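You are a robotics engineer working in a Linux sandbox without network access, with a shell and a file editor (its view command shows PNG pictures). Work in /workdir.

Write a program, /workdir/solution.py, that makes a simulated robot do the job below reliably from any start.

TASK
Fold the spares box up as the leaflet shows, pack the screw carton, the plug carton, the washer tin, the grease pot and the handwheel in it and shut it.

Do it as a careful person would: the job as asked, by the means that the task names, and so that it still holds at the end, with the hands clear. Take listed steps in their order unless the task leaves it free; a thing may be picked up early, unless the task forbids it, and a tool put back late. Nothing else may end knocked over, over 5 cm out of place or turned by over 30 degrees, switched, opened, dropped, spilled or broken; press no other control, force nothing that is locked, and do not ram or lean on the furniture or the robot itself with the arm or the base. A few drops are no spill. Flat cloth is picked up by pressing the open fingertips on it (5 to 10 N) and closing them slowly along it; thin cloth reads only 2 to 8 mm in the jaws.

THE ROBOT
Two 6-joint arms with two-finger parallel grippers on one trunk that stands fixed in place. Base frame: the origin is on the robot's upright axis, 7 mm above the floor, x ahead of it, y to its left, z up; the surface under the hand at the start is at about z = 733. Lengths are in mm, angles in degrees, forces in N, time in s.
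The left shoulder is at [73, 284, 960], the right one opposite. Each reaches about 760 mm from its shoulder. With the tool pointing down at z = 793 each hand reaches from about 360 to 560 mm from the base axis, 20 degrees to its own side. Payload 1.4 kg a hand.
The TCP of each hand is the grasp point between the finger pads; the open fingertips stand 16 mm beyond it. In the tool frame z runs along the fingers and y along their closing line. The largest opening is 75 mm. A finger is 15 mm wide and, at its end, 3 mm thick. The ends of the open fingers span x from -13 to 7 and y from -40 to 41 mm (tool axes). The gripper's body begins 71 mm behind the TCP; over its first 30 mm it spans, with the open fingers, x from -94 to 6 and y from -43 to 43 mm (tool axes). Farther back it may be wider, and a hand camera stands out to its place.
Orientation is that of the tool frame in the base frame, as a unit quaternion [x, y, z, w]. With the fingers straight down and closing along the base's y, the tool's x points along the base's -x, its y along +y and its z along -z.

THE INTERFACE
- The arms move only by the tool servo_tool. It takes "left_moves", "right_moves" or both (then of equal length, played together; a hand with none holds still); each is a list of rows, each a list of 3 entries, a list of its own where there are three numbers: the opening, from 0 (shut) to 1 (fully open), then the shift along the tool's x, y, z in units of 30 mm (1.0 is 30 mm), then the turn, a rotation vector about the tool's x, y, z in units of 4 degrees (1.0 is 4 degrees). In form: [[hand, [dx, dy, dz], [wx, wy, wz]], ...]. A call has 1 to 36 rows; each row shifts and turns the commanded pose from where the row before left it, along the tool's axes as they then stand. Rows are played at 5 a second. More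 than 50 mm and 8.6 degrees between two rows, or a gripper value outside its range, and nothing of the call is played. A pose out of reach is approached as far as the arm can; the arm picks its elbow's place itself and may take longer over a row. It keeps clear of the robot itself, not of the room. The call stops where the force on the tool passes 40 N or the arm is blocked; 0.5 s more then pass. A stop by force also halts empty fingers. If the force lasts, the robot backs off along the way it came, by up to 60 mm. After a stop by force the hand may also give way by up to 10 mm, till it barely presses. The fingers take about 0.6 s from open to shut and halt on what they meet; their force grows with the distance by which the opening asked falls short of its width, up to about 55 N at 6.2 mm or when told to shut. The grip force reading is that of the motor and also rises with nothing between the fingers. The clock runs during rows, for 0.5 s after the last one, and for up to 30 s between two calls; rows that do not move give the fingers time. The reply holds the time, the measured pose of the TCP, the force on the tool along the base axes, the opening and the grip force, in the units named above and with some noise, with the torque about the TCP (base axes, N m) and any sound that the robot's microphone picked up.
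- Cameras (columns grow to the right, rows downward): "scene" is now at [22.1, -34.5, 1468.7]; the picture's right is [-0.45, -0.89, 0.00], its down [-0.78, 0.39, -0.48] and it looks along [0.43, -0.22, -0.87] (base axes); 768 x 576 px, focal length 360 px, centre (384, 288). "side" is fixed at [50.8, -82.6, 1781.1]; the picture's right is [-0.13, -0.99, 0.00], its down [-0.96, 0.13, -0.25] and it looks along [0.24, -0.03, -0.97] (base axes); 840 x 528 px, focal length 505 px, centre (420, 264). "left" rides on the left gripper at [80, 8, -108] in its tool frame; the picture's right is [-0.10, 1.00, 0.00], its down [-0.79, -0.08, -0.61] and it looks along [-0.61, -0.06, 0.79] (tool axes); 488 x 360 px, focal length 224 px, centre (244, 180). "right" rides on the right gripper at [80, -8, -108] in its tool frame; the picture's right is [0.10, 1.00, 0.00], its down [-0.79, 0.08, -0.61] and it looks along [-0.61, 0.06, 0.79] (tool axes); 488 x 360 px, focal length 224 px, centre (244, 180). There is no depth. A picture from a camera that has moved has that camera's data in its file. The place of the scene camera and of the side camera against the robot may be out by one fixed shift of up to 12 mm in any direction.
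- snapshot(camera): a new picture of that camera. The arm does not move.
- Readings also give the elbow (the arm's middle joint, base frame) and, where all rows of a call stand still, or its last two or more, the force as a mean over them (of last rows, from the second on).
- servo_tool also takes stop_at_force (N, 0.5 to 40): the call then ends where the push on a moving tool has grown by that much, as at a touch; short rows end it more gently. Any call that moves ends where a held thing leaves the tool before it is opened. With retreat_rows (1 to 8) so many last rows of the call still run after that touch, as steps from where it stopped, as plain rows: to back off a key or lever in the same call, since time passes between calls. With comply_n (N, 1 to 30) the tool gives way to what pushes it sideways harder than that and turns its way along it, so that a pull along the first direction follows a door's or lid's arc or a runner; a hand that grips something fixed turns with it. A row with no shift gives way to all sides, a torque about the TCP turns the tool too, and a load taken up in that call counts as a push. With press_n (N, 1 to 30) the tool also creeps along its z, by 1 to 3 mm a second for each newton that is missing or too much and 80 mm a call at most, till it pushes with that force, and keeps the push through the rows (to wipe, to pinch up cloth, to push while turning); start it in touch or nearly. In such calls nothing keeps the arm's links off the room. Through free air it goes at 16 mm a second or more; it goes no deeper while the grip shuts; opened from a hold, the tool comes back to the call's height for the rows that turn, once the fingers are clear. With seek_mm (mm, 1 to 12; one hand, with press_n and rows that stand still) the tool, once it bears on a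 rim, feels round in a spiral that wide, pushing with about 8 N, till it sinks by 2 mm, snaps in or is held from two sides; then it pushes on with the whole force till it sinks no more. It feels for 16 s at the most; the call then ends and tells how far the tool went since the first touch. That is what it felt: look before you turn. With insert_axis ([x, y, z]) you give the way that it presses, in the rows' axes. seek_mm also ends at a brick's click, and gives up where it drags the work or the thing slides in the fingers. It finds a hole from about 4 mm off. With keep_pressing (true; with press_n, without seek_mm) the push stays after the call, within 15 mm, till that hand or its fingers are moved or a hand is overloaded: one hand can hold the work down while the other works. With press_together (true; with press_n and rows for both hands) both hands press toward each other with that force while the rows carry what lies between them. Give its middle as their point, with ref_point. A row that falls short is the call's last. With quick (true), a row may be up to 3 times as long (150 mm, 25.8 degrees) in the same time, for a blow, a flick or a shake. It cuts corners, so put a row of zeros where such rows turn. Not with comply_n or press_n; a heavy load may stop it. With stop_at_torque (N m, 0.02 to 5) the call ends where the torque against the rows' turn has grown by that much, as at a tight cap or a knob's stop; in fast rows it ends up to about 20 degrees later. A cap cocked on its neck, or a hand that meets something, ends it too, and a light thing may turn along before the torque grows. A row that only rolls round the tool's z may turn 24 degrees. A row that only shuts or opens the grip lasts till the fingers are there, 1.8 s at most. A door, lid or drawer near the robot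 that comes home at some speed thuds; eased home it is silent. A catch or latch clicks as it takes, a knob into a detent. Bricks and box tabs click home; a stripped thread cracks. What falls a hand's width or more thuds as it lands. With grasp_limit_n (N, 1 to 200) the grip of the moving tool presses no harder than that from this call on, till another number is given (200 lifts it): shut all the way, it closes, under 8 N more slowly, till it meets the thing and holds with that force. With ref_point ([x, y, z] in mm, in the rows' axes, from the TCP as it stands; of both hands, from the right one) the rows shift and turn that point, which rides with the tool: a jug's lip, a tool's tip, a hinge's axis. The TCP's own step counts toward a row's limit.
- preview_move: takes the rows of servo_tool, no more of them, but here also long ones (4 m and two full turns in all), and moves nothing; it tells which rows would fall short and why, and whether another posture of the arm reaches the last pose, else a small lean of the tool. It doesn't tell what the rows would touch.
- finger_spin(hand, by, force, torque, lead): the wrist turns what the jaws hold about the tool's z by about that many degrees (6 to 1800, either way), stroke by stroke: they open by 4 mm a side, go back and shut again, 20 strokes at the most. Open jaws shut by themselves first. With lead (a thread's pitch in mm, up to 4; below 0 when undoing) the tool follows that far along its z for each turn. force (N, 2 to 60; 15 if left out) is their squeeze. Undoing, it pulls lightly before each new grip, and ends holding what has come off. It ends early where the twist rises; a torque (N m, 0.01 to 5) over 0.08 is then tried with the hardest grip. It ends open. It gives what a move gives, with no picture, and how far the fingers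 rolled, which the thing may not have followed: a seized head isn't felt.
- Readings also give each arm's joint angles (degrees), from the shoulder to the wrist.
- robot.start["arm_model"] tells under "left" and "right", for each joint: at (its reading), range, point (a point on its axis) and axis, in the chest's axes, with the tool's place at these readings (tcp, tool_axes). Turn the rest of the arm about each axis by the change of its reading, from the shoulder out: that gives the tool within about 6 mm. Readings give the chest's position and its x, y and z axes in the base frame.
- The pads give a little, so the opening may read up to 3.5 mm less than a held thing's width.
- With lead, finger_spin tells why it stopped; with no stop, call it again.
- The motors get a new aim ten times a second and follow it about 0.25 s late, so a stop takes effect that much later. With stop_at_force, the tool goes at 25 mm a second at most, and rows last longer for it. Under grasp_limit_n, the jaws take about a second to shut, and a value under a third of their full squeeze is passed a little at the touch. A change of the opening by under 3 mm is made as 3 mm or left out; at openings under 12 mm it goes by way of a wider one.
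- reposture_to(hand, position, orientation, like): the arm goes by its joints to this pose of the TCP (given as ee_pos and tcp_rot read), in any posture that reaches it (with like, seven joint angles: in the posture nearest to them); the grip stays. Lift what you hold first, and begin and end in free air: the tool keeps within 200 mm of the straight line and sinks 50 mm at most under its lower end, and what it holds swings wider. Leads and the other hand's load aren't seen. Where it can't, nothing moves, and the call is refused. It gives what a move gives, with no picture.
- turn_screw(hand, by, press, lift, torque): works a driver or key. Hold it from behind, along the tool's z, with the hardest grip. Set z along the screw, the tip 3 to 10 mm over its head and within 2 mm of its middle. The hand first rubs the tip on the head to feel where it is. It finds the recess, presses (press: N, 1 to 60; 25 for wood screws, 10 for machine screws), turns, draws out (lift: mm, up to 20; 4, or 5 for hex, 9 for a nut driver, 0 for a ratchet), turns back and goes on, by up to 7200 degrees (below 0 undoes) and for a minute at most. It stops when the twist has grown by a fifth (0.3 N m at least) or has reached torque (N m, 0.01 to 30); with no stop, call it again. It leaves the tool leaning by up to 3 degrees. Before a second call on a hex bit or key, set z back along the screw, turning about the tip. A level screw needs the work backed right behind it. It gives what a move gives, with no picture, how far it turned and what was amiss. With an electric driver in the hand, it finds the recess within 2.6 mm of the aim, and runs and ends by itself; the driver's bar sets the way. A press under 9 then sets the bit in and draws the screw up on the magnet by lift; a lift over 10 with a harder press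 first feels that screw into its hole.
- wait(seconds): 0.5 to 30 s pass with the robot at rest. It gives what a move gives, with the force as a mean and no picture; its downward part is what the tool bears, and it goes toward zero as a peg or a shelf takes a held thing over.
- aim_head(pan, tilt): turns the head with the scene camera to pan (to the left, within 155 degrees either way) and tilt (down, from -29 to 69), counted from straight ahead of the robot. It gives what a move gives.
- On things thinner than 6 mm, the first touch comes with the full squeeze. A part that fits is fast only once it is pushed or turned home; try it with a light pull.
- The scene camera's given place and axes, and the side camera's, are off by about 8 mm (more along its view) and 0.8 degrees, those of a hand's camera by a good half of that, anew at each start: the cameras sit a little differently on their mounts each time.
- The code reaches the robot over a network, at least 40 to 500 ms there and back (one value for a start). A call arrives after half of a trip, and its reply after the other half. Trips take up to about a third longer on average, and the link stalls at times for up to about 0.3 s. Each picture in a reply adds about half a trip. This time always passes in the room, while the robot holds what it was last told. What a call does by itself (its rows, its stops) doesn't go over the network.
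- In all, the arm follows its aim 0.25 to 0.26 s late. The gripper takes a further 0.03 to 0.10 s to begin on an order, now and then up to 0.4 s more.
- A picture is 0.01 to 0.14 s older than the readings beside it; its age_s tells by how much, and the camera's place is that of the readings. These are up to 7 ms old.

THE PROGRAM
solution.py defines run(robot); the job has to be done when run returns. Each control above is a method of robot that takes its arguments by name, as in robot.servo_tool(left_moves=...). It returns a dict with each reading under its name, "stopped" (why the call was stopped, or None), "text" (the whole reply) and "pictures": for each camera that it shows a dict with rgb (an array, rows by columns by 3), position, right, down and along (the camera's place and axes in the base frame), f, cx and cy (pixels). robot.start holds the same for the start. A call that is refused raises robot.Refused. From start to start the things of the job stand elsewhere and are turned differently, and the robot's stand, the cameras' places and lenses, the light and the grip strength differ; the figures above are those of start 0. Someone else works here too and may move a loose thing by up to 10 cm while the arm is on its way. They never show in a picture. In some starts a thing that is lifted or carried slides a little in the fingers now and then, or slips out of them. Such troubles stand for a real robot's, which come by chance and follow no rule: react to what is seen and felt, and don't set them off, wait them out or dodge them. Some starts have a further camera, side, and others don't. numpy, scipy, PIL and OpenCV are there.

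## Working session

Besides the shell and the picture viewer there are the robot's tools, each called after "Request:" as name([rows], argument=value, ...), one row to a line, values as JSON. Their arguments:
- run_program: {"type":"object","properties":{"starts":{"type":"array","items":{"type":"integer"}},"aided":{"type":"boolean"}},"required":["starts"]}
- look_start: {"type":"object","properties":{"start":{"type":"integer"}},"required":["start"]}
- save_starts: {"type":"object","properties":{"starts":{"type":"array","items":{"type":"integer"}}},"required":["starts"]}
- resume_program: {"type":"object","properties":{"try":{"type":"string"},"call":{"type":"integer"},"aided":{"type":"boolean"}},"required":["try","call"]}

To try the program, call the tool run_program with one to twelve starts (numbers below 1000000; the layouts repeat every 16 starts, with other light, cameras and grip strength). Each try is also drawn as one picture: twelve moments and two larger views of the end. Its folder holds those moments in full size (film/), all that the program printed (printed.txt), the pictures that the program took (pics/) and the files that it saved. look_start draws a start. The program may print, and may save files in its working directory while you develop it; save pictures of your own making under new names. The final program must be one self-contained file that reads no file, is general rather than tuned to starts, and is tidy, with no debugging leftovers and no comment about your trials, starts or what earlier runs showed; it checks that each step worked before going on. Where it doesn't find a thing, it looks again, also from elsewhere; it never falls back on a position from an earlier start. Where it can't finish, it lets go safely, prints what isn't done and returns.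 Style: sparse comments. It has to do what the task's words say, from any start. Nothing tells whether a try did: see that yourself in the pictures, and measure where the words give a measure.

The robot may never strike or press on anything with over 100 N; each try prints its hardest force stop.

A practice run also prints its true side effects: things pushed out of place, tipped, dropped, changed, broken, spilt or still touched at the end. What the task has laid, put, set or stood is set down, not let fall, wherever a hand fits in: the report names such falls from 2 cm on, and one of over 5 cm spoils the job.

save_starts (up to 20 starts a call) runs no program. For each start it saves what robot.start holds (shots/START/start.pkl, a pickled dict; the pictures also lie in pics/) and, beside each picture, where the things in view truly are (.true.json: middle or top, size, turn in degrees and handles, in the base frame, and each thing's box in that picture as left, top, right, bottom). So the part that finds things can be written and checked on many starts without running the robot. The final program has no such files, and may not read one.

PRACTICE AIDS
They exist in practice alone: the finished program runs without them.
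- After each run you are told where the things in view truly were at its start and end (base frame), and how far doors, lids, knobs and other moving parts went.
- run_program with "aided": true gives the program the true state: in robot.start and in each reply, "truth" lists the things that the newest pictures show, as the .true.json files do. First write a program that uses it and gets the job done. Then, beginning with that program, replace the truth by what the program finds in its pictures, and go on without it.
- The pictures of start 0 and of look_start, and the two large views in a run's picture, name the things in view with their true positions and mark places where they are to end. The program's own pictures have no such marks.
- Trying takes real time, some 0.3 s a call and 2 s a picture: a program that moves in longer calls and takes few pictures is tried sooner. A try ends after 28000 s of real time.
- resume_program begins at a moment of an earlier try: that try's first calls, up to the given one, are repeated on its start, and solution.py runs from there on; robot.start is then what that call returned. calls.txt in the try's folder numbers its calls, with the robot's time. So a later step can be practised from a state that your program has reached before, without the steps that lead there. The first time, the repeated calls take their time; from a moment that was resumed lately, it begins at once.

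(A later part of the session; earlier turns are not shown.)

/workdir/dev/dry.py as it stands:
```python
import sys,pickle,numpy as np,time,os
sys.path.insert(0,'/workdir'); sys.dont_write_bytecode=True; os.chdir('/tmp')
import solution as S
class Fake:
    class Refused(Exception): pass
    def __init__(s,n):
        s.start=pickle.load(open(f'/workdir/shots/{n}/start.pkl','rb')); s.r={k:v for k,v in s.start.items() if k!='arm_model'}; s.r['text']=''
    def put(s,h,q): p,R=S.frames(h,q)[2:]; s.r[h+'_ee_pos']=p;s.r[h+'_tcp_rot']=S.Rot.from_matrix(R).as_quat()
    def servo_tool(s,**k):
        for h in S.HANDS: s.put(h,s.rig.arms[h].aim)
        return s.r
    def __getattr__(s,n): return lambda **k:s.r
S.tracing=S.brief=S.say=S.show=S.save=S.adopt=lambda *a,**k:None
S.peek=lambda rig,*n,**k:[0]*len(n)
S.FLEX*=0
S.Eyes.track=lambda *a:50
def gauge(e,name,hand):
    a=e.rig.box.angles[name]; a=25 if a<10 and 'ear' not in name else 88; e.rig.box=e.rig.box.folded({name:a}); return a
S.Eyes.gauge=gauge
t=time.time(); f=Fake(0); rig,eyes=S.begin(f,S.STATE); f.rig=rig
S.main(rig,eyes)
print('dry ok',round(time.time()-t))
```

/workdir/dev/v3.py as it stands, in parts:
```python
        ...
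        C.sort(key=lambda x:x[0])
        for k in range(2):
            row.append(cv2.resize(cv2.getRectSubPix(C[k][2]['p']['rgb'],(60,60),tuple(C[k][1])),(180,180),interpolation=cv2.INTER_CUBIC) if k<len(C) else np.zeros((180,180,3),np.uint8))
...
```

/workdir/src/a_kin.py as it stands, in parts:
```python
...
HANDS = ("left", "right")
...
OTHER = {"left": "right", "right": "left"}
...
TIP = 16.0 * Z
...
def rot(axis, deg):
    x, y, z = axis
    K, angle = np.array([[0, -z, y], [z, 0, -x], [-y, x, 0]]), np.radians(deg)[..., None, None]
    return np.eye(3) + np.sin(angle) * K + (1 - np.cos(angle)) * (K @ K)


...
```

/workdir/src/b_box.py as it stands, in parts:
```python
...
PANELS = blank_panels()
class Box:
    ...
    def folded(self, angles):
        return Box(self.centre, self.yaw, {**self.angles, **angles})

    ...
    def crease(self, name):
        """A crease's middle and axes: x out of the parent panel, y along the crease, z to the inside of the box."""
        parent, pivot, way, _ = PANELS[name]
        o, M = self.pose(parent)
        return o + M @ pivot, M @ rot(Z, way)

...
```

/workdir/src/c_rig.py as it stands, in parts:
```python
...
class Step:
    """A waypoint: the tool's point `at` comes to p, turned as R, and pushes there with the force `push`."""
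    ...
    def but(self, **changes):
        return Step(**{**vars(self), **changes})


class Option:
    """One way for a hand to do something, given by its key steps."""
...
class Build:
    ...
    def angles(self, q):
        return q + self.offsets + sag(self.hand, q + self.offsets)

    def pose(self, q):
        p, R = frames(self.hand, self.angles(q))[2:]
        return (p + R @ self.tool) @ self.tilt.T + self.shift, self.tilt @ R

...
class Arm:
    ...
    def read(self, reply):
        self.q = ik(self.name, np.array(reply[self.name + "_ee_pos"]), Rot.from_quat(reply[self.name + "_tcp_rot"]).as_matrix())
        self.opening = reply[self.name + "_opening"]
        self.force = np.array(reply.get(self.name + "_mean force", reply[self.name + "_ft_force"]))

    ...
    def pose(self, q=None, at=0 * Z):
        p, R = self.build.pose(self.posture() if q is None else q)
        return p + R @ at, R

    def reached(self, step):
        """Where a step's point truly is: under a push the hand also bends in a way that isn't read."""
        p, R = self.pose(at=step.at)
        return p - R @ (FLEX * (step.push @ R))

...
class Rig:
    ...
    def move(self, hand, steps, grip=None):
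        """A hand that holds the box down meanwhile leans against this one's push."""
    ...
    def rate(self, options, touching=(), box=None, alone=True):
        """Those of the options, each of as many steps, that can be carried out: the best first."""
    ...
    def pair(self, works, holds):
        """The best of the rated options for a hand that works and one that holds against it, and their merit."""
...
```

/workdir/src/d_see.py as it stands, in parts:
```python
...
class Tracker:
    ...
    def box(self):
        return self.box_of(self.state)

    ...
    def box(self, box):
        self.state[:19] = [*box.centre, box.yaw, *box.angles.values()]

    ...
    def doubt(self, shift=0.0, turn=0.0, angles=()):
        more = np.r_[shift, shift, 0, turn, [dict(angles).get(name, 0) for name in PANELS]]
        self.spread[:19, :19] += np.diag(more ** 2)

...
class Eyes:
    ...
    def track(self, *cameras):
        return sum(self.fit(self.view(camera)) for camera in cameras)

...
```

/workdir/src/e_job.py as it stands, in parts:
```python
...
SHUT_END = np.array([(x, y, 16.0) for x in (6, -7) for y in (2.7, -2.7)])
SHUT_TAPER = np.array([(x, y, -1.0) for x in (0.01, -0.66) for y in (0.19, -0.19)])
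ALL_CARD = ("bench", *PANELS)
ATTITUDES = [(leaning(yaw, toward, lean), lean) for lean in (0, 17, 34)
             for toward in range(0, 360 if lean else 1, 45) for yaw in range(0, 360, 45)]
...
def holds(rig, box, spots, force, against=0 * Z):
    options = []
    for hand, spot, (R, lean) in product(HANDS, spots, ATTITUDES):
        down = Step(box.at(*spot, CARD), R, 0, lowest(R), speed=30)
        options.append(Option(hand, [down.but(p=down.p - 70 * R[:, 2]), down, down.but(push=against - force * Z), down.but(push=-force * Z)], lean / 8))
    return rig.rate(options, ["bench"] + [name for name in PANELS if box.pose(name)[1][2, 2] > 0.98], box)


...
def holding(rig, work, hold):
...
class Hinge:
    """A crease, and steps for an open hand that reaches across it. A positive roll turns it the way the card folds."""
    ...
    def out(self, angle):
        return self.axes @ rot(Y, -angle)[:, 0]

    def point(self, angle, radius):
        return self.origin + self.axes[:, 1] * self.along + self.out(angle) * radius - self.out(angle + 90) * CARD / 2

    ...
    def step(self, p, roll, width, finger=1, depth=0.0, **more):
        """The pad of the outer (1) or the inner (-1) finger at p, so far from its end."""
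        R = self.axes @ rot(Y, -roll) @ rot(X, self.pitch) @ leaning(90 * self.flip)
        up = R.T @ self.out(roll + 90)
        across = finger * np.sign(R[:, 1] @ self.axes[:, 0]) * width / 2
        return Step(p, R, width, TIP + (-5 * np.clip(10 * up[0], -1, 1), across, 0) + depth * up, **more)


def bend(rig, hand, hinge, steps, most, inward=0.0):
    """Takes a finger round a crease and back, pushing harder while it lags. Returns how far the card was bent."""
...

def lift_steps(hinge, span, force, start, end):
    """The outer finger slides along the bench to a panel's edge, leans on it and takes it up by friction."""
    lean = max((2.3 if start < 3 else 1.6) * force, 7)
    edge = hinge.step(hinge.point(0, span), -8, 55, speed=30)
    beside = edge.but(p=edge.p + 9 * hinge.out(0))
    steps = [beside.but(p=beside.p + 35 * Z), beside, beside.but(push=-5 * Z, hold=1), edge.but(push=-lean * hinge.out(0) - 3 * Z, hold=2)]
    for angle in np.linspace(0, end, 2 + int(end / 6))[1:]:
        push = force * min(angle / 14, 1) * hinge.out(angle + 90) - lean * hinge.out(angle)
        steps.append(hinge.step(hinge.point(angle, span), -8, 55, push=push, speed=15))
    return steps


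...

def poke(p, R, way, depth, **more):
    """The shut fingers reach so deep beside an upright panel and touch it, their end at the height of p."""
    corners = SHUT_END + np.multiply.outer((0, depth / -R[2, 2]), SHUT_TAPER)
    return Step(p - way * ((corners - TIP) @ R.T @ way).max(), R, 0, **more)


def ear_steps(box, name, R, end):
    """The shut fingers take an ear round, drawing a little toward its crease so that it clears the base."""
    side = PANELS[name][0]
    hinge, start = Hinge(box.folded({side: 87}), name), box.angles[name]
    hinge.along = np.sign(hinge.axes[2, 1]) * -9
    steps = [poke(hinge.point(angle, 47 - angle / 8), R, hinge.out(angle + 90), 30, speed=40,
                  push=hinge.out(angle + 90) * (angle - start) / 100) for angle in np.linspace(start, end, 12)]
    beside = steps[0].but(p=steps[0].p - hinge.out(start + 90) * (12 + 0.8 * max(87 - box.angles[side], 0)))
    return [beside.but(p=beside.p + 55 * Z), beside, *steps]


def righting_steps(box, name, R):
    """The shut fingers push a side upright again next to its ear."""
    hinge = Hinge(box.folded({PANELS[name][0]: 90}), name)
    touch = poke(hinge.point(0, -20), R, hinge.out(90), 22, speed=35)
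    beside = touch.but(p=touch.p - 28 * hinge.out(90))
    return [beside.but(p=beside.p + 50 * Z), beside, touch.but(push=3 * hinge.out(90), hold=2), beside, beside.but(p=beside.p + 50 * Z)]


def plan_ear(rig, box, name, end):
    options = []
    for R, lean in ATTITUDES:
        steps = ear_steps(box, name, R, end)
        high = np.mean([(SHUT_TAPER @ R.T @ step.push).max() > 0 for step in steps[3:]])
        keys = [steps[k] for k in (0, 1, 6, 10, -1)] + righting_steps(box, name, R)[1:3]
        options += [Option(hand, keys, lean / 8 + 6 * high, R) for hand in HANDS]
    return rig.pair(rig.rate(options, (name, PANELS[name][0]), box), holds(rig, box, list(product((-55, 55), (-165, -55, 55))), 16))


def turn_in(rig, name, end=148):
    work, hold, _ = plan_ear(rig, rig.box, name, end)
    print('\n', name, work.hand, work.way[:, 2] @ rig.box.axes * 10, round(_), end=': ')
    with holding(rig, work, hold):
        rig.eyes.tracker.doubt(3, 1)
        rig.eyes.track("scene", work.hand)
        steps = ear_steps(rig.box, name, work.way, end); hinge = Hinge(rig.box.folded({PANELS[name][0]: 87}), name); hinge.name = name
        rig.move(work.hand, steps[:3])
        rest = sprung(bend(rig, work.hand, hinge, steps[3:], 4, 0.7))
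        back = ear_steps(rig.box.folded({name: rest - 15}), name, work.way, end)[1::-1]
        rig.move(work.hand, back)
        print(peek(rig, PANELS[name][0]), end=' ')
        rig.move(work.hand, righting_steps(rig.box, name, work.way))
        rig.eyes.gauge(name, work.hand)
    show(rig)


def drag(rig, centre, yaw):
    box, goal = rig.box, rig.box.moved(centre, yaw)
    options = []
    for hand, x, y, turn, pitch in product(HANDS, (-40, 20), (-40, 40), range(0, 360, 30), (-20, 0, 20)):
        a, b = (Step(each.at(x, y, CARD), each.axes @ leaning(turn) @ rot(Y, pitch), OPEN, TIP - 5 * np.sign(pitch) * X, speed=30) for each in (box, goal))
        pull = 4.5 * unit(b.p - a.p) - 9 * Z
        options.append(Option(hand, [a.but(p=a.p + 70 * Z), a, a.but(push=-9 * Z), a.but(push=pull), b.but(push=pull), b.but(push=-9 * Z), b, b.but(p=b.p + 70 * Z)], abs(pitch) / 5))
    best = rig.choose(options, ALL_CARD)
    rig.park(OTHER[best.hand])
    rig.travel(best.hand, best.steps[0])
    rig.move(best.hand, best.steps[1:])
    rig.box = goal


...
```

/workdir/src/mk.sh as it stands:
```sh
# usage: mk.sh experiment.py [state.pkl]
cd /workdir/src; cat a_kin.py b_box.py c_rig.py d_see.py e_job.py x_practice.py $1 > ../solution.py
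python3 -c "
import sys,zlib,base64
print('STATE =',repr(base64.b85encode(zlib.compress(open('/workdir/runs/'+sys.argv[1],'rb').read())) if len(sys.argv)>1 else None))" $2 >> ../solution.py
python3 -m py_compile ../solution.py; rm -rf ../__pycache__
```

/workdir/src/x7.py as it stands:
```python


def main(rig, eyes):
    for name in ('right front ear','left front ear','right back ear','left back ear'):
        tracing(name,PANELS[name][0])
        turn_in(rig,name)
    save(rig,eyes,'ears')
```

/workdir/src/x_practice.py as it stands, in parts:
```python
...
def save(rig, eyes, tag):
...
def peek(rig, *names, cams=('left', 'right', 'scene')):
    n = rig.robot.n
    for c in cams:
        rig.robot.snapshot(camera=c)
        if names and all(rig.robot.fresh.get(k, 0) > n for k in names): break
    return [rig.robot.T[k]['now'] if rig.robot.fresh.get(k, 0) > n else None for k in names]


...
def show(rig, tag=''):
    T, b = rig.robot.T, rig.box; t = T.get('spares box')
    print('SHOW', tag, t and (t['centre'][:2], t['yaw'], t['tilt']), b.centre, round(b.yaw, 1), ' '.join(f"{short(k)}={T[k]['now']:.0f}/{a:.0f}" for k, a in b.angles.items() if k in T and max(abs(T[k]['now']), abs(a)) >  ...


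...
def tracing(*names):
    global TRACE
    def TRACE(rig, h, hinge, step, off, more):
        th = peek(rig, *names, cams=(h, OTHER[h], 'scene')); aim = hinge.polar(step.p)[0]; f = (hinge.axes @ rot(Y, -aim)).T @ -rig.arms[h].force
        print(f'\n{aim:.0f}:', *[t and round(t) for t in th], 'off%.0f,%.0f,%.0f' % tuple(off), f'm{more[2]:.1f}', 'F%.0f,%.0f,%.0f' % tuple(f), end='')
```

Request:
resume_program(try="041_start12", call=208, aided=true)

```text
start 12: the program ran to its end; ended at 633 s after 169 calls; force stops 0; side effects: none; picture: runs/044_start12/film.png
truly, at the start (base frame, mm): spares box middle [340.0, 34.0, 742.0], turned 44.0 degrees; screw carton middle [490.0, -228.0, 752.0], turned -105.0 degrees; spares box inside top [339.0, 35.0, 744.0], turned 44.0 degrees; plug carton middle [673.0, -34.0, 752.0], turned -43.0 degrees; washer tin middle [559.0, -162.0, 751.0], turned 178.0 degrees; grease pot middle [594.0, -225.0, 753.0], turned -139.0 degrees; handwheel middle [603.0, 69.0, 753.0], turned 52.0 degrees; spares box back wall middle [259.0, 117.0, 742.0], turned to -0.0 degrees (shut 90.0, open 0.0); spares box left front ear middle [332.0, -138.0, 742.0], turned to -0.0 degrees (shut 90.0, open 0.0); spares box right side middle [430.0, 122.0, 742.0], turned to 0.0 degrees (shut 90.0, open 0.0); spares box right back ear middle [349.0, 205.0, 742.0], turned to 0.0 degrees (shut 90.0, open 0.0); leaflet middle [459.0, 287.0, 888.0], turned -51.0 degrees; spares box left side middle [250.0, -54.0, 742.0], turned to 0.0 degrees (shut 90.0, open 0.0); spares box left back ear middle [169.0, 29.0, 742.0], turned to 0.0 degrees (shut 90.0, open 0.0); spares box front wall middle [421.0, -49.0, 742.0], turned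 to -0.0 degrees (shut 90.0, open 0.0); spares box lid middle [181.0, 196.0, 742.0], turned to 0.0 degrees (shut 90.0, open 0.0)
truly, at the end (base frame, mm): spares box middle [375.0, 39.0, 742.0], turned 46.0 degrees; screw carton middle [490.0, -228.0, 752.0], turned -105.0 degrees; spares box inside top [374.0, 40.0, 744.0], turned 46.0 degrees; plug carton middle [673.0, -34.0, 752.0], turned -43.0 degrees; washer tin middle [559.0, -162.0, 751.0], turned 178.0 degrees; grease pot middle [594.0, -225.0, 753.0], turned -139.0 degrees; handwheel middle [642.0, 34.0, 753.0], turned 51.0 degrees; spares box left front ear middle [392.0, -82.0, 770.0], turned to 74.2 degrees (shut 90.0, open 0.0); spares box inner wall middle [499.0, -80.0, 742.0], turned to 0.2 degrees (shut 90.0, open 0.0); spares box wall top middle [479.0, -61.0, 742.0], turned to -0.2 degrees (shut 90.0, open 0.0); spares box front wall middle [459.0, -41.0, 742.0], turned to -0.0 degrees (shut 90.0, open 0.0); spares box left side middle [303.0, -36.0, 767.0], turned to 83.7 degrees (shut 90.0, open 0.0); spares box right front ear middle [532.0, 32.0, 767.0], turned to 1.6 degrees (shut 90.0, open 0.0); spares box right lid wing middle [290.0, 283.0, 742.0], turned to 0.0 degrees (shut 90.0, open 0.0); leaflet middle [459.0, 287.0, 888.0], turned -51.0 degrees; spares box lid flap middle [135.0, 270.0, 742.0], turned to -0.0 degrees (shut 90.0, open 0.0)
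truly, parts that move: spares box back wall turns from 90 (shut) to 0 (open) degrees: -0 at the start, -0 to 0.6 on the way, -0 at the end; spares box left front ear turns from 90 (shut) to 0 (open) degrees: -0 at the start, -6.4 to 134.9 on the way, 74.2 at the end; spares box right side turns from 90 (shut) to 0 (open) degrees: 0 at the start, 0 to 111.1 on the way, 83.5 at the end; spares box right back ear turns from 90 (shut) to 0 (open) degrees: 0 at the start, -7.3 to 138 on the way, 75.1 at the end; spares box left side turns from 90 (shut) to 0 (open) degrees: 0 at the start, 0 to 92.1 on the way, 83.7 at the end; spares box left back ear turns from 90 (shut) to 0 (open) degrees: 0 at the start, -6.4 to 3.1 on the way, -2.1 at the end; spares box front wall turns from 90 (shut) to 0 (open) degrees: -0 at the start, -2.6 to 0.4 on the way, -0 at the end; spares box lid turns from 90 (shut) to 0 (open) degrees: 0 at the start, 0 to 0 on the way, 0 at the end

 right front ear left [-0.8 -5.5 -8.3] -32: 
-8: -2 85 off2,1,6 m0.0 F-5,0,1
-8: 0 93 off2,1,-1 m1.6 F-4,1,1
1: 1 101 off3,2,-1 m1.2 F-4,1,2
9: 4 104 off4,3,2 m0.9 F-1,0,2
18: 7 107 off6,1,4 m1.3 F-2,-0,3
29: 9 109 off9,-1,8 m2.3 F-1,-0,5
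29: 10 110 off10,-1,8 m4.0 F-4,-0,6
29: 10 110 off10,-1,7 m4.0 F-3,-1,7
29: 10 110 off11,-1,7 m4.0 F-3,-1,5
29: 10 110 off11,-1,7 m4.0 F-1,-1,5
41: 10 111 off18,-2,10 m4.0 F-1,-1,7slip 19 [18.3 -1.9 10. ] [83.4] SHOW  ([353.0, 27.0], 54.0, 0) [366.5  21.5 740.5] 53.9 ls=83/83 lfe=-6/-6 rs=83/83 rfe=2/2 rbe=-7/-7

 left front ear right [ 2.4  1.7 -9.6] -16: 
-9: -1 83 off-1,-0,2 m0.0 F-1,0,0
12: 17 83 off-2,0,2 m0.5 F1,1,3
32: 34 83 off-1,1,0 m0.9 F-0,-0,1
44: 44 84 off3,-1,2 m0.9 F2,1,1
56: 62 84 off4,-1,0 m1.5 F-1,1,2
69: 81 83 off9,-3,-2 m1.6 F-4,-0,2
82: 100 81 off8,-2,-4 m1.2 F-2,-1,2
95: 106 80 off6,-2,-1 m0.2 F-1,-2,2
109: 119 79 off4,1,0 m0.1 F-2,-0,5
120: 133 78 off4,-0,-2 m0.1 F-1,0,4
127: 135 76 off4,0,0 m-0.4 F-2,-0,4peak 126 more -0.3 n11 135 r28 y10 a123 F-1,-1,4 H23 | [76.4] SHOW  ([353.0, 27.0], 54.0, 0) [367.3  21.  740.7] 53.7 ls=84/83 lfe=74/74 lbe=-6/-6 rs=83/83 rfe=2/2 rbe=-7/-7

 right back ear left [ 1.7 -2.4 -9.6] -20: 
-12: 5 83 off-3,-1,1 m0.0 F1,-1,1
6: 19 None off-1,-1,2 m0.3 F2,-2,1
24: 37 86 off4,2,-0 m0.8 F-2,0,2
39: 48 88 off3,-0,0 m0.7 F-1,2,3
54: 64 87 off3,-0,0 m0.8 F-1,2,2
68: 84 85 off4,1,-3 m0.9 F-1,1,3
83: 93 85 off4,0,-0 m0.2 F-0,1,2
98: 108 85 off4,-0,-1 m0.1 F0,1,3
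114: 120 85 off1,-2,-1 m-0.1 F0,1,3
127: 132 83 off0,-2,0 m-0.3 F-0,1,2
133: 138 80 off1,-1,0 m-0.2 F1,-0,2peak 133 more -0.2 n11 138 r29 y12 a130 F1,-0,1 H17 | [79.6] SHOW  ([353.0, 27.0], 54.0, 0) [366.9  21.5 740.7] 53.5 ls=84/83 lfe=74/74 lbe=-6/-6 rs=84/84 rfe=2/2 rbe=75/75

 left back ear left [-1.7  2.3 -9.6] -51: 
-12: 3 92 off-1,1,3 m0.0 F2,0,1
-5: 2 92 off1,1,5 m0.9 F3,1,4
-5: 2 92 off1,1,1 m2.1 F-2,0,4
2: 0 92 off4,2,2 m2.4 F0,0,4
11: -2 92 off7,1,-0 m2.8 F2,1,4
21: -2 92 off7,0,1 m2.8 F-2,-1,5
34: -2 92 off16,-3,-3 m3.0 F-1,-2,4slip 20 [16.4 -3.5 -3.4] [83.7] fit [0, 20, 31] SHOW  ([375.0, 39.0], 46.0, 0) [387.9  30.  740.6] 46.2 ls=84/84 lfe=74/74 lbe=-2/-1 rs=84/84 rfe=2/2 rbe=75/75
<ears@169>
```

```bash
cd /workdir/src; python3 - <<'E'
s=open('e_job.py').read()
a=s.index('def poke'); b=s.index('def righting_steps')
s=s[:a]+'''def poke(p, R, way, depth, **more):
    """The shut fingers reach so deep beside an upright panel and touch it, their end at the height of p."""
    corners = SHUT_END + np.multiply.outer((0, depth / -R[2, 2]), SHUT_TAPER) - TIP
    return Step(p, R, 0, TIP + way @ R * (corners @ R.T @ way).max(), **more)


def ear_steps(box, name, R, end):
    """The shut fingers take an ear round, drawing a little toward its crease so that it clears the base."""
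    side = PANELS[name][0]
    hinge, start = Hinge(box.folded({side: 87}), name), box.angles[name]
    steps = [poke(hinge.point(angle, 47 - angle / 8), R, hinge.out(angle + 90), 21, speed=40,
                  push=hinge.out(angle + 90) * (angle - start) / 100) for angle in np.linspace(start, end, 12)]
    beside = steps[0].but(p=steps[0].p - hinge.out(start + 90) * (12 + 0.8 * max(87 - box.angles[side], 0)))
    return [beside.but(p=beside.p + 50 * Z), beside, *steps]


'''+s[b:]
a=s.index('def plan_ear'); b=s.index('def turn_in')
s=s[:a]+'''def plan_ear(rig, box, name, end):
    options = []
    for R, lean in ATTITUDES:
        steps = ear_steps(box, name, R, end)
        jut = max(np.linalg.norm(step.at - TIP) * weight for step, weight in zip(steps[2:], np.linspace(1.2, 0.8, 12)))
        if jut < 16:
            options += [Option(hand, [steps[k] for k in (0, 1, 6, 10, -1)], lean / 8 + max(jut - 8, 0), R) for hand in HANDS]
    return rig.pair(rig.rate(options, (name, PANELS[name][0]), box), holds(rig, box, list(product((-55, 55), (-165, -55, 55, 116))), 16))


'''+s[b:]
s=s.replace('''        rig.move(work.hand, righting_steps(rig.box, name, work.way))
''','')
s=s.replace('''        print(peek(rig, PANELS[name][0]), end=' ')
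''','')
open('e_job.py','w').write(s)
E
sed -i 's/^        tracing.*//' x7.py
sh mk.sh x7.py 041_start12/sides.pkl; python3 ../dev/dry.py
```

```text
Traceback (most recent call last):
  File "/workdir/src/../dev/dry.py", line 21, in <module>
    S.main(rig,eyes)
    ~~~~~~^^^^^^^^^^
  File "/workdir/solution.py", line 1326, in main
    turn_in(rig,name)
    ~~~~~~~^^^^^^^^^^
  File "/workdir/solution.py", line 1156, in turn_in
    work, hold, _ = plan_ear(rig, rig.box, name, end)
                    ~~~~~~~~^^^^^^^^^^^^^^^^^^^^^^^^^
  File "/workdir/solution.py", line 1152, in plan_ear
    return rig.pair(rig.rate(options, (name, PANELS[name][0]), box), holds(rig, box, list(product((-55, 55), (-165, -55, 55, 116))), 16))
           ~~~~~~~~^^^^^^^^^^^^^^^^^^^^^^^^^^^^^^^^^^^^^^^^^^^^^^^^^^^^^^^^^^^^^^^^^^^^^^^^^^^^^^^^^^^^^^^^^^^^^^^^^^^^^^^^^^^^^^^^^^^^^^
  File "/workdir/solution.py", line 474, in pair
    raise Failed("the two hands cannot get there together")
solution.Failed: the two hands cannot get there together
```

Request:
resume_program(try="041_start12", call=208, aided=true)

```text
start 12: the program ran to its end; ended at 382 s after 0 calls; force stops 0; side effects: none; picture: runs/045_start12/film.png
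truly, at the start (base frame, mm): spares box middle [340.0, 34.0, 742.0], turned 44.0 degrees; screw carton middle [490.0, -228.0, 752.0], turned -105.0 degrees; spares box inside top [339.0, 35.0, 744.0], turned 44.0 degrees; plug carton middle [673.0, -34.0, 752.0], turned -43.0 degrees; washer tin middle [559.0, -162.0, 751.0], turned 178.0 degrees; grease pot middle [594.0, -225.0, 753.0], turned -139.0 degrees; handwheel middle [603.0, 69.0, 753.0], turned 52.0 degrees; spares box back wall middle [259.0, 117.0, 742.0], turned to -0.0 degrees (shut 90.0, open 0.0); spares box left front ear middle [332.0, -138.0, 742.0], turned to -0.0 degrees (shut 90.0, open 0.0); spares box right side middle [430.0, 122.0, 742.0], turned to 0.0 degrees (shut 90.0, open 0.0); spares box right back ear middle [349.0, 205.0, 742.0], turned to 0.0 degrees (shut 90.0, open 0.0); leaflet middle [459.0, 287.0, 888.0], turned -51.0 degrees; spares box left side middle [250.0, -54.0, 742.0], turned to 0.0 degrees (shut 90.0, open 0.0); spares box left back ear middle [169.0, 29.0, 742.0], turned to 0.0 degrees (shut 90.0, open 0.0); spares box front wall middle [421.0, -49.0, 742.0], turned to -0.0 degrees (shut 90.0, open 0.0); spares box lid middle [181.0, 196.0, 742.0], turned to 0.0 degrees (shut 90.0, open 0.0)
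truly, at the end (base frame, mm): spares box middle [355.0, 28.0, 742.0], turned 53.0 degrees; screw carton middle [490.0, -228.0, 752.0], turned -105.0 degrees; spares box inside top [353.0, 29.0, 744.0], turned 53.0 degrees; plug carton middle [673.0, -34.0, 752.0], turned -43.0 degrees; washer tin middle [559.0, -162.0, 751.0], turned 178.0 degrees; grease pot middle [594.0, -225.0, 753.0], turned -139.0 degrees; handwheel middle [603.0, 69.0, 753.0], turned 52.0 degrees; spares box right side middle [417.0, 112.0, 767.0], turned to 82.8 degrees (shut 90.0, open 0.0); spares box back wall middle [261.0, 97.0, 742.0], turned to -0.0 degrees (shut 90.0, open 0.0); spares box right back ear middle [327.0, 184.0, 766.0], turned to -7.3 degrees (shut 90.0, open 0.0); spares box left side middle [292.0, -56.0, 767.0], turned to 83.4 degrees (shut 90.0, open 0.0); spares box front wall middle [448.0, -42.0, 742.0], turned to 0.0 degrees (shut 90.0, open 0.0); spares box right front ear middle [513.0, 45.0, 766.0], turned to -7.3 degrees (shut 90.0, open 0.0); spares box left back ear middle [198.0, 11.0, 766.0], turned to -6.4 degrees (shut 90.0, open 0.0); spares box wall top middle [470.0, -58.0, 742.0], turned to -0.0 degrees (shut 90.0, open 0.0); spares box left front ear middle [384.0, -128.0, 766.0], turned to -6.4 degrees (shut 90.0, open 0.0)
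truly, parts that move: spares box back wall turns from 90 (shut) to 0 (open) degrees: -0 at the start, -0 to -0 on the way, -0 at the end; spares box left front ear turns from 90 (shut) to 0 (open) degrees: -0 at the start, -6.4 to -0 on the way, -6.4 at the end; spares box right side turns from 90 (shut) to 0 (open) degrees: 0 at the start, 0 to 82.8 on the way, 82.8 at the end; spares box right back ear turns from 90 (shut) to 0 (open) degrees: 0 at the start, -7.3 to 0 on the way, -7.3 at the end; spares box left side turns from 90 (shut) to 0 (open) degrees: 0 at the start, 0 to 83.4 on the way, 83.4 at the end; spares box left back ear turns from 90 (shut) to 0 (open) degrees: 0 at the start, -6.4 to 0 on the way, -6.4 at the end; spares box front wall turns from 90 (shut) to 0 (open) degrees: -0 at the start, -0 to -0 on the way, 0 at the end; spares box lid turns from 90 (shut) to 0 (open) degrees: 0 at the start, 0 to 0 on the way, 0 at the end

ERR Failed('the two hands cannot get there together') ['main:1326', 'turn_in:1156', 'plan_ear:1152', 'pair:474']
```

```bash
cd /workdir/src; python3 - <<'E'
s=open('e_job.py').read()
a=s.index('def poke'); b=s.index('def drag')
s=s[:a]+'''def poke(p, R, way, depth, **more):
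    """The shut fingers reach so deep beside an upright panel and touch it over p."""
    corners = (SHUT_END - TIP + np.multiply.outer((0, depth / -R[2, 2]), SHUT_TAPER)).reshape(-1, 3) @ R.T * (1, 1, 0)
    middle = corners.mean(0)
    return Step(p, R, 0, TIP + (middle + way * ((corners - middle) @ way).max()) @ R, **more)


def ear_steps(box, name, way, end, count=12):
    """The shut fingers take an ear round, drawing a little toward its crease so that it clears the base."""
    side, (R, share) = PANELS[name][0], way
    hinge, start = Hinge(box.folded({side: 87}), name), box.angles[name]
    turn = -share * np.sign(hinge.axes[2, 1])
    steps = [poke(hinge.point(angle, 44 - angle * (0.1 - 0.07 * share)) + 5 * Z, rot(Z, turn * (angle - 70)) @ R, hinge.out(angle + 90), 17,
                  speed=40, push=hinge.out(angle + 90) * (angle - start) / 100) for angle in np.linspace(start, end, count)]
    beside = steps[0].but(p=steps[0].p - hinge.out(start + 90) * (12 + 0.8 * max(87 - box.angles[side], 0)))
    return [beside.but(p=beside.p + 45 * Z), beside, *steps]


def plan_ear(rig, box, name, end):
    options = []
    for (R, lean), share in product(ATTITUDES, (0, 0.5)):
        steps = ear_steps(box, name, (R, share), end, 4)
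        jut = max(np.linalg.norm(step.at - TIP) for step in steps)
        options += [Option(hand, steps, lean / 8 + max(jut - 9, 0) ** 2 / 15, (R, share)) for hand in HANDS]
    return rig.pair(rig.rate(options, (name, PANELS[name][0]), box), holds(rig, box, list(product((-55, 55), (-165, -55, 55, 116))), 16))


def turn_in(rig, name, end=148):
    work, hold, _ = plan_ear(rig, rig.box, name, end)
    print('\\n', name, work.hand, work.way[0][:, 2] @ rig.box.axes * 10, work.way[1], round(work.cost), round(_), end=': ')
    with holding(rig, work, hold):
        rig.eyes.tracker.doubt(3, 1)
        rig.eyes.track("scene", work.hand)
        steps = ear_steps(rig.box, name, work.way, end); hinge = Hinge(rig.box.folded({PANELS[name][0]: 87}), name); hinge.name = name
        rig.move(work.hand, steps[:3])
        bend(rig, work.hand, hinge, steps[3:], 4, 0.7)
        p, R = rig.arms[work.hand].pose(at=TIP)
        rig.move(work.hand, [Step(p + 45 * Z, R, 0)])
        rig.eyes.gauge(name, work.hand)
    show(rig)


'''+s[b:]
open('e_job.py','w').write(s)
E
cat > x7.py <<'E'


def main(rig, eyes):
    for name in ('right back ear','left back ear','left front ear','right front ear'):
        turn_in(rig,name)
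    save(rig,eyes,'ears')
E
sh mk.sh x7.py 041_start12/sides.pkl; python3 ../dev/dry.py
```

```text
 right back ear left [  0.   0. -10.] 0 1 -8: peak 146 more 1.6 n11 
 left back ear left [-2.9  0.4 -9.6] 0 11 -41: peak 146 more 1.4 n11 
 left front ear right [ 2.3  1.7 -9.6] 0.5 2 -10: peak 147 more 2.4 n11 
 right front ear left [-0.8 -5.5 -8.3] 0 8 -18: peak 146 more 1.0 n11 dry ok 4
```

Request:
resume_program(try="041_start12", call=208, aided=true)

```text
start 12: the program ran to its end; ended at 569 s after 117 calls; force stops 0; side effects: none; picture: runs/046_start12/film.png
truly, at the start (base frame, mm): spares box middle [340.0, 34.0, 742.0], turned 44.0 degrees; screw carton middle [490.0, -228.0, 752.0], turned -105.0 degrees; spares box inside top [339.0, 35.0, 744.0], turned 44.0 degrees; plug carton middle [673.0, -34.0, 752.0], turned -43.0 degrees; washer tin middle [559.0, -162.0, 751.0], turned 178.0 degrees; grease pot middle [594.0, -225.0, 753.0], turned -139.0 degrees; handwheel middle [603.0, 69.0, 753.0], turned 52.0 degrees; spares box back wall middle [259.0, 117.0, 742.0], turned to -0.0 degrees (shut 90.0, open 0.0); spares box left front ear middle [332.0, -138.0, 742.0], turned to -0.0 degrees (shut 90.0, open 0.0); spares box right side middle [430.0, 122.0, 742.0], turned to 0.0 degrees (shut 90.0, open 0.0); spares box right back ear middle [349.0, 205.0, 742.0], turned to 0.0 degrees (shut 90.0, open 0.0); leaflet middle [459.0, 287.0, 888.0], turned -51.0 degrees; spares box left side middle [250.0, -54.0, 742.0], turned to 0.0 degrees (shut 90.0, open 0.0); spares box left back ear middle [169.0, 29.0, 742.0], turned to 0.0 degrees (shut 90.0, open 0.0); spares box front wall middle [421.0, -49.0, 742.0], turned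 to -0.0 degrees (shut 90.0, open 0.0); spares box lid middle [181.0, 196.0, 742.0], turned to 0.0 degrees (shut 90.0, open 0.0)
truly, at the end (base frame, mm): spares box middle [354.0, 28.0, 742.0], turned 53.0 degrees; screw carton middle [490.0, -228.0, 752.0], turned -105.0 degrees; spares box inside top [353.0, 29.0, 744.0], turned 53.0 degrees; plug carton middle [673.0, -34.0, 752.0], turned -43.0 degrees; washer tin middle [559.0, -162.0, 751.0], turned 178.0 degrees; grease pot middle [594.0, -225.0, 753.0], turned -139.0 degrees; handwheel middle [642.0, 34.0, 753.0], turned 51.0 degrees; spares box left front ear middle [383.0, -94.0, 773.0], turned to 73.6 degrees (shut 90.0, open 0.0); spares box inner wall middle [492.0, -75.0, 742.0], turned to 0.2 degrees (shut 90.0, open 0.0); spares box wall top middle [470.0, -58.0, 742.0], turned to -0.2 degrees (shut 90.0, open 0.0); spares box front wall middle [447.0, -42.0, 742.0], turned to -0.0 degrees (shut 90.0, open 0.0); spares box right front ear middle [475.0, 32.0, 770.0], turned to 79.0 degrees (shut 90.0, open 0.0); spares box left side middle [290.0, -58.0, 766.0], turned to 75.9 degrees (shut 90.0, open 0.0); spares box right lid wing middle [239.0, 259.0, 742.0], turned to 0.0 degrees (shut 90.0, open 0.0); leaflet middle [459.0, 287.0, 888.0], turned -51.0 degrees; spares box right side middle [417.0, 111.0, 767.0], turned to 83.8 degrees (shut 90.0, open 0.0)
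truly, parts that move: spares box back wall turns from 90 (shut) to 0 (open) degrees: -0 at the start, -2.6 to -0 on the way, -0 at the end; spares box left front ear turns from 90 (shut) to 0 (open) degrees: -0 at the start, -6.4 to 138.5 on the way, 73.6 at the end; spares box right side turns from 90 (shut) to 0 (open) degrees: 0 at the start, 0 to 92.2 on the way, 83.8 at the end; spares box right back ear turns from 90 (shut) to 0 (open) degrees: 0 at the start, -7.3 to 128.3 on the way, 70.1 at the end; spares box left side turns from 90 (shut) to 0 (open) degrees: 0 at the start, 0 to 110.6 on the way, 75.9 at the end; spares box left back ear turns from 90 (shut) to 0 (open) degrees: 0 at the start, -6.4 to 13.7 on the way, 1 at the end; spares box front wall turns from 90 (shut) to 0 (open) degrees: -0 at the start, -0 to 0.5 on the way, -0 at the end; spares box lid turns from 90 (shut) to 0 (open) degrees: 0 at the start, 0 to 2 on the way, -0 at the end

 right back ear left [  0.   0. -10.] 0 1 -8: peak 145 more 0.6 n12 128 r25 y-4 a139 F1,2,3 H17 | SHOW  ([354.0, 28.0], 53.0, 0) [367.9  22.3 740.1] 53.2 ls=83/83 lfe=-6/-6 rs=81/81 rbe=70/70

 left back ear left [-2.9  0.4 -9.6] 0 11 -40: slip 59 [14.2 -5.  -1. ] SHOW  ([355.0, 28.0], 53.0, 0) [366.5  23.7 740.4] 52.9 ls=84/83 lfe=-6/-6 lbe=1/2 rs=81/81 rfe=-7/-7 rbe=70/70

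 left front ear right [ 2.3  1.8 -9.6] 0.5 2 -9: peak 148 more -0.8 n11 138 r33 y-4 a143 F-0,1,1 H20 | SHOW  ([354.0, 28.0], 53.0, 0) [367.2  23.2 740.7] 53.2 ls=76/76 lfe=74/74 rs=81/81 rfe=-7/-7 rbe=70/70

 right front ear left [-0.8 -5.5 -8.3] 0 8 -18: peak 151 more -0.3 n11 150 r24 y8 a141 F3,-1,1 H19 | SHOW  ([354.0, 28.0], 53.0, 0) [366.5  23.4 741. ] 53.2 ls=76/76 lfe=74/74 rs=84/84 rfe=79/79 rbe=70/70
<ears@117>
```

```bash
cd /workdir/src; cat > x7.py <<'E'


def roll_steps(box, way):
    hinge, steps = Hinge(box, "front wall", way), []
    a0, t0 = box.angles["front wall"], box.angles["wall top"] + box.angles["inner wall"]
    for wall, top in [*zip(np.linspace(a0, 90, 8), np.linspace(t0, 40, 8)), *((90, top) for top in range(55, 176, 15))]:
        inner = Hinge(box.folded({"front wall": wall, "wall top": top / 2}), "inner wall", way)
        total = wall + top
        if total < 100:
            p = inner.point(top / 2, 44.6) - 16 * Z + 6 * hinge.out(0)
        else:
            p = inner.point(top / 2, 29) + 2.7 * (total < 180) * hinge.out(0)
        p[2] = max(p[2], box.centre[2] + 4)
        width = min(50, (hinge.origin - p) @ hinge.out(0) + np.interp(top, (115, 145), (16, 2))) if top > 95 else 50
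        push = np.interp(top, (40, 90, 130, 175), (1.5, 9, 8, 1)) * -Z * (total > 90) - hinge.out(0) * np.interp(total, (a0 + t0, a0 + t0 + 20, 130, 180, 220, 260), (2, 4, 5, 2, 2, 6))
        steps.append((wall, top, hinge.step(p, np.interp(top, (40, 90, 130, 175), (0, -8, -8, 0)), width, -1, push=push, speed=35)))
    return steps


def main(rig, eyes):
    name='front wall'; box=rig.box; options=[]; N=('front wall','wall top','inner wall')
    for way in product((-20,0,20), (1, -1), range(-30, 31, 10)):
        hinge = Hinge(box, name, way)
        steps = lift_steps(hinge, 100.5, 3, 0, 35)[:4] + [s for _,_,s in roll_steps(box.folded({name:15}), way)[::4]]
        options += [Option(hand, steps, abs(way[2]) / 6 + abs(way[0]) / 40, way) for hand in HANDS]
    work,hold,m=rig.pair(rig.rate(options, ALL_CARD, box), holds(rig, box, list(product((-55,-25,0,25,55),(0,25,50))), 19, 5 * box.crease(name)[1][:, 0]))
    print(work.hand,work.way,m,box.axes.T @ (hold.steps[1].p - box.centre)); h=work.hand
    with holding(rig,work,hold):
        eyes.tracker.doubt(3, 1); eyes.track("scene", h)
        hinge=Hinge(rig.box,name,work.way); hinge.name=name
        steps=lift_steps(hinge,100.5,3,0,35); tracing(*N)
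        rig.move(h,steps[:4]); bend(rig,h,hinge,steps[4:],4)
        beside = hinge.step(hinge.point(15, 100.5) + 15 * hinge.out(0), -8, 55)
        rig.move(h, [beside, beside.but(p=beside.p + 40 * Z)])
        eyes.gauge(name,h); show(rig)
        steps=roll_steps(rig.box,work.way); s=steps[0][2]; s=s.but(p=s.p+10*hinge.out(0),push=0*Z)
        rig.move(h,[s.but(p=s.p+50*Z),s]); more=np.zeros(3); arm=rig.arms[h]
        for wall,top,s in steps:
            for _ in range(3):
                d=s.but(push=s.push+more); rig.move(h,[d]); off=s.p-arm.reached(d)
                print(f'\n{wall:.0f} {top:.0f}:',*[t and round(t) for t in peek(rig,*N,'left side',cams=(h,OTHER[h],'scene'))],'off%.0f,%.0f,%.0f'%tuple(off@hinge.axes),'P%.0f,%.0f,%.0f'%tuple(d.push@hinge.axes),'F%.0f,%.0f,%.0f'%tuple(-arm.force@hinge.axes),end='')
                more=np.clip(more+0.2*off,-6,6)
                if np.linalg.norm(off)<6: break
        rig.move(h,[d.but(width=0,at=TIP,p=hinge.point(90,14)-4.8*hinge.out(0),hold=6)],35); print('\nshut',arm.opening,peek(rig,*N))
        rig.move(h,[d.but(width=30,at=TIP,p=hinge.point(90,14)-4.8*hinge.out(0),hold=3,push=0*Z)]); print(peek(rig,*N))
        p,R=arm.pose(at=TIP); rig.move(h,[Step(p+60*Z,R,30)])
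        eyes.gauge(name,h); show(rig)
    save(rig,eyes,'front')
E
sh mk.sh x7.py 046_start12/ears.pkl; python3 ../dev/dry.py | sed -n '1p;$p'
```

```text
right (20, 1, 20) -15.195825082497603 [25. 50.  3.]
dry ok 2
```

Request:
resume_program(try="046_start12", call=325, aided=true)

```text
start 12: the program ran to its end; ended at 718 s after 177 calls; force stops 0; side effects: none; picture: runs/047_start12/film.png
truly, at the start (base frame, mm): spares box middle [340.0, 34.0, 742.0], turned 44.0 degrees; screw carton middle [490.0, -228.0, 752.0], turned -105.0 degrees; spares box inside top [339.0, 35.0, 744.0], turned 44.0 degrees; plug carton middle [673.0, -34.0, 752.0], turned -43.0 degrees; washer tin middle [559.0, -162.0, 751.0], turned 178.0 degrees; grease pot middle [594.0, -225.0, 753.0], turned -139.0 degrees; handwheel middle [603.0, 69.0, 753.0], turned 52.0 degrees; spares box back wall middle [259.0, 117.0, 742.0], turned to -0.0 degrees (shut 90.0, open 0.0); spares box left front ear middle [332.0, -138.0, 742.0], turned to -0.0 degrees (shut 90.0, open 0.0); spares box right side middle [430.0, 122.0, 742.0], turned to 0.0 degrees (shut 90.0, open 0.0); spares box right back ear middle [349.0, 205.0, 742.0], turned to 0.0 degrees (shut 90.0, open 0.0); leaflet middle [459.0, 287.0, 888.0], turned -51.0 degrees; spares box left side middle [250.0, -54.0, 742.0], turned to 0.0 degrees (shut 90.0, open 0.0); spares box left back ear middle [169.0, 29.0, 742.0], turned to 0.0 degrees (shut 90.0, open 0.0); spares box front wall middle [421.0, -49.0, 742.0], turned to -0.0 degrees (shut 90.0, open 0.0); spares box lid middle [181.0, 196.0, 742.0], turned to 0.0 degrees (shut 90.0, open 0.0)
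truly, at the end (base frame, mm): spares box middle [356.0, 27.0, 742.0], turned 53.0 degrees; screw carton middle [490.0, -228.0, 752.0], turned -105.0 degrees; spares box inside top [355.0, 28.0, 744.0], turned 53.0 degrees; plug carton middle [673.0, -34.0, 752.0], turned -43.0 degrees; washer tin middle [559.0, -162.0, 751.0], turned 178.0 degrees; grease pot middle [594.0, -225.0, 753.0], turned -139.0 degrees; handwheel middle [642.0, 34.0, 753.0], turned 51.0 degrees; spares box right back ear middle [325.0, 148.0, 769.0], turned to 70.1 degrees (shut 90.0, open 0.0); spares box back wall middle [263.0, 96.0, 742.0], turned to -0.0 degrees (shut 90.0, open 0.0); spares box right side middle [418.0, 111.0, 767.0], turned to 83.8 degrees (shut 90.0, open 0.0); spares box left back ear middle [200.0, 10.0, 766.0], turned to 1.0 degrees (shut 90.0, open 0.0); spares box lid middle [174.0, 162.0, 742.0], turned to 0.0 degrees (shut 90.0, open 0.0); spares box right lid wing middle [240.0, 258.0, 742.0], turned to 0.0 degrees (shut 90.0, open 0.0); spares box left side middle [293.0, -59.0, 766.0], turned to 75.9 degrees (shut 90.0, open 0.0); spares box right front ear middle [477.0, 32.0, 770.0], turned to 78.9 degrees (shut 90.0, open 0.0); spares box left lid wing middle [102.0, 71.0, 742.0], turned to 0.0 degrees (shut 90.0, open 0.0)
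truly, parts that move: spares box back wall turns from 90 (shut) to 0 (open) degrees: -0 at the start, -2.6 to -0 on the way, -0 at the end; spares box left front ear turns from 90 (shut) to 0 (open) degrees: -0 at the start, -6.4 to 138.5 on the way, 73.5 at the end; spares box right side turns from 90 (shut) to 0 (open) degrees: 0 at the start, 0 to 92.2 on the way, 83.8 at the end; spares box right back ear turns from 90 (shut) to 0 (open) degrees: 0 at the start, -7.3 to 128.3 on the way, 70.1 at the end; spares box left side turns from 90 (shut) to 0 (open) degrees: 0 at the start, 0 to 110.6 on the way, 75.9 at the end; spares box left back ear turns from 90 (shut) to 0 (open) degrees: 0 at the start, -6.4 to 13.7 on the way, 1 at the end; spares box front wall turns from 90 (shut) to 0 (open) degrees: -0 at the start, -0 to 34.4 on the way, 13.3 at the end; spares box lid turns from 90 (shut) to 0 (open) degrees: 0 at the start, 0 to 2 on the way, 0 at the end
right (20, 1, 20) -15.195825082497603 [25. 50.  3.]

6: 2 0 0 off1,4,7 m0.0 F-7,2,2
6: 5 2 2 off0,3,-1 m1.8 F-7,1,1
12: 9 6 5 off0,3,-4 m1.5 F-8,-1,2
17: 11 8 8 off1,3,-3 m0.5 F-8,0,2
23: 12 10 9 off2,3,4 m-0.2 F-7,1,3
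29: 1 0 0 off49,-3,-18 m0.8 F1,1,-0slip 21 [ 49.2  -3.3 -18.1] SHOW  ([355.0, 27.0], 53.0, 0) [369.   22.7 740.6] 53.1 lfe=74/73 rs=84/84 rfe=79/79 rbe=70/70

1 -1: 1 0 0 76 off2,3,4 P-2,0,0 F-2,-1,-2
13 5: 3 2 1 76 off-0,3,3 P-3,1,1 F-5,-2,1
26 11: 12 8 6 76 off-5,3,4 P-4,1,2 F-7,-2,1
26 11: 14 9 8 76 off-3,3,-1 P-5,2,2 F-5,1,0
39 17: 30 11 10 76 off-4,1,-8 P-6,2,2 F-8,-4,-0
39 17: 30 11 10 76 off-3,1,-8 P-6,3,1 F-7,2,-1
39 17: 30 11 10 76 off-3,1,-8 P-7,3,-1 F-9,-1,-4
52 23: 34 58 15 None off15,-2,-5 P-8,3,-3 F-4,0,-4
52 23: 31 61 14 None off21,-4,-3 P-5,3,-4 F-2,-0,-3
52 23: 25 51 9 None off-0,-5,1 P-1,2,-4 F-0,2,-2
64 28: 23 62 11 None off-15,-4,10 P-1,1,-6 F-3,-0,-2
64 28: 30 74 12 None off3,-3,8 P-4,0,-4 F-3,-2,-1
64 28: 30 74 11 None off3,-3,8 P-3,-0,-2 F-3,-2,-1
77 34: 13 40 2 None off13,9,8 P-3,-1,-0 F-2,-3,0
77 34: 13 40 2 None off5,-3,1 P-0,1,1 F1,2,1
90 40: 13 40 2 None off-6,-3,-3 P0,0,2 F-1,-2,0
90 40: 13 40 2 None off-1,1,-2 P-1,-0,1 F-1,-4,-0
90 55: 13 40 2 None off1,6,7 P0,-0,-2 F1,3,-1
90 55: 13 40 2 None off-0,-0,7 P0,1,-0 F-1,-1,-0
90 55: 13 40 2 None off-0,-2,6 P0,1,1 F1,1,0
90 70: 13 40 2 None off-6,-2,-1 P1,0,0 F0,-0,-0
90 70: 13 40 2 None off-2,1,2 P-0,-0,-0 F0,-1,-1
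90 85: 13 40 2 None off-1,5,8 P0,0,-2 F2,4,-1
90 85: 13 40 2 None off-1,2,8 P-0,1,-2 F1,1,0
90 85: 13 40 2 None off-0,1,8 P-0,2,-2 F1,3,-0
90 100: 13 40 2 None off-4,-4,5 P0,2,-3 F-0,-1,-1
90 100: 13 40 2 None off-0,1,8 P-1,1,-3 F-1,1,-1
90 100: 13 40 2 None off0,1,8 P-1,1,-3 F0,1,-1
90 115: 13 40 2 None off1,1,7 P-1,1,-2 F0,-0,0
90 115: 13 40 2 None off1,1,8 P-1,1,-2 F0,1,-1
90 115: 13 40 2 None off2,-2,9 P-0,2,-2 F0,3,0
90 130: 13 40 2 None off-2,-1,5 P-0,1,-2 F0,-0,-0
90 145: 13 40 2 None off11,-2,4 P-2,1,0 F-1,-4,1
90 145: 13 40 2 None off2,-1,4 P0,0,0 F0,-2,2
90 160: 13 40 2 None off1,-9,-9 P-1,0,3 F-1,-4,1
90 160: 13 40 2 None off2,4,-4 P-1,-1,1 F-0,-3,0
90 175: 13 40 2 None off5,2,-2 P-1,-1,3 F-1,-2,-0
shut 0.0 [13.3, 40.3, 1.6]
[13.3, 40.3, 1.6]
SHOW  ([356.0, 27.0], 53.0, 0) [368.3  22.5 740.5] 53.3 fw=13/14 wt=40/39 iw=2/1 ls=76/76 lfe=74/73 rs=84/84 rfe=79/80 rbe=70/70
<front@177>
```

```bash
cd /workdir/src; python3 - <<'E'
s=open('e_job.py').read()
s=s.replace("def lift_steps(hinge, span, force, start, end):","def lift_steps(hinge, span, force, start, end, lean=None):")
s=s.replace("    lean = max((2.3","    lean = lean or max((2.3")
open('e_job.py','w').write(s)
s=open('x7.py').read()
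a=s.index("        steps=lift_steps(hinge,100.5,3,0,35); tr"); b=s.index("        steps=roll_steps(rig.box,work.way)")
s=s[:a]+'''        tracing(*N)
        for end,lean in ((21,9),(50,4.5)):
            steps=lift_steps(hinge,99.5,2.6,0,end,lean)
            rig.move(h,steps[:4]); bend(rig,h,hinge,steps[4:],4)
            beside = hinge.step(hinge.point(15, 100.5) + 15 * hinge.out(0), -8, 55)
            rig.move(h, [beside, beside.but(p=beside.p + 40 * Z)])
            eyes.gauge(name,h); show(rig)
        save(rig,eyes,'raised')
'''+s[b:]
s=s.replace("np.linspace(t0, 40, 8)","np.r_[t0, np.linspace(max(t0, 15) + 10, max(t0 + 15, 40), 7)]")
s=s.replace("more=np.clip(more+0.2*off,-6,6)","more=np.clip(more+off*(0.1,0.1,0.25),-6,6)").replace("range(3):","range(2):")
open('x7.py','w').write(s)
E
sh mk.sh x7.py 046_start12/ears.pkl; python3 ../dev/dry.py | sed -n '1p;$p'
```

```text
right (20, 1, 20) -15.195825082497603 [25. 50.  3.]
dry ok 1
```

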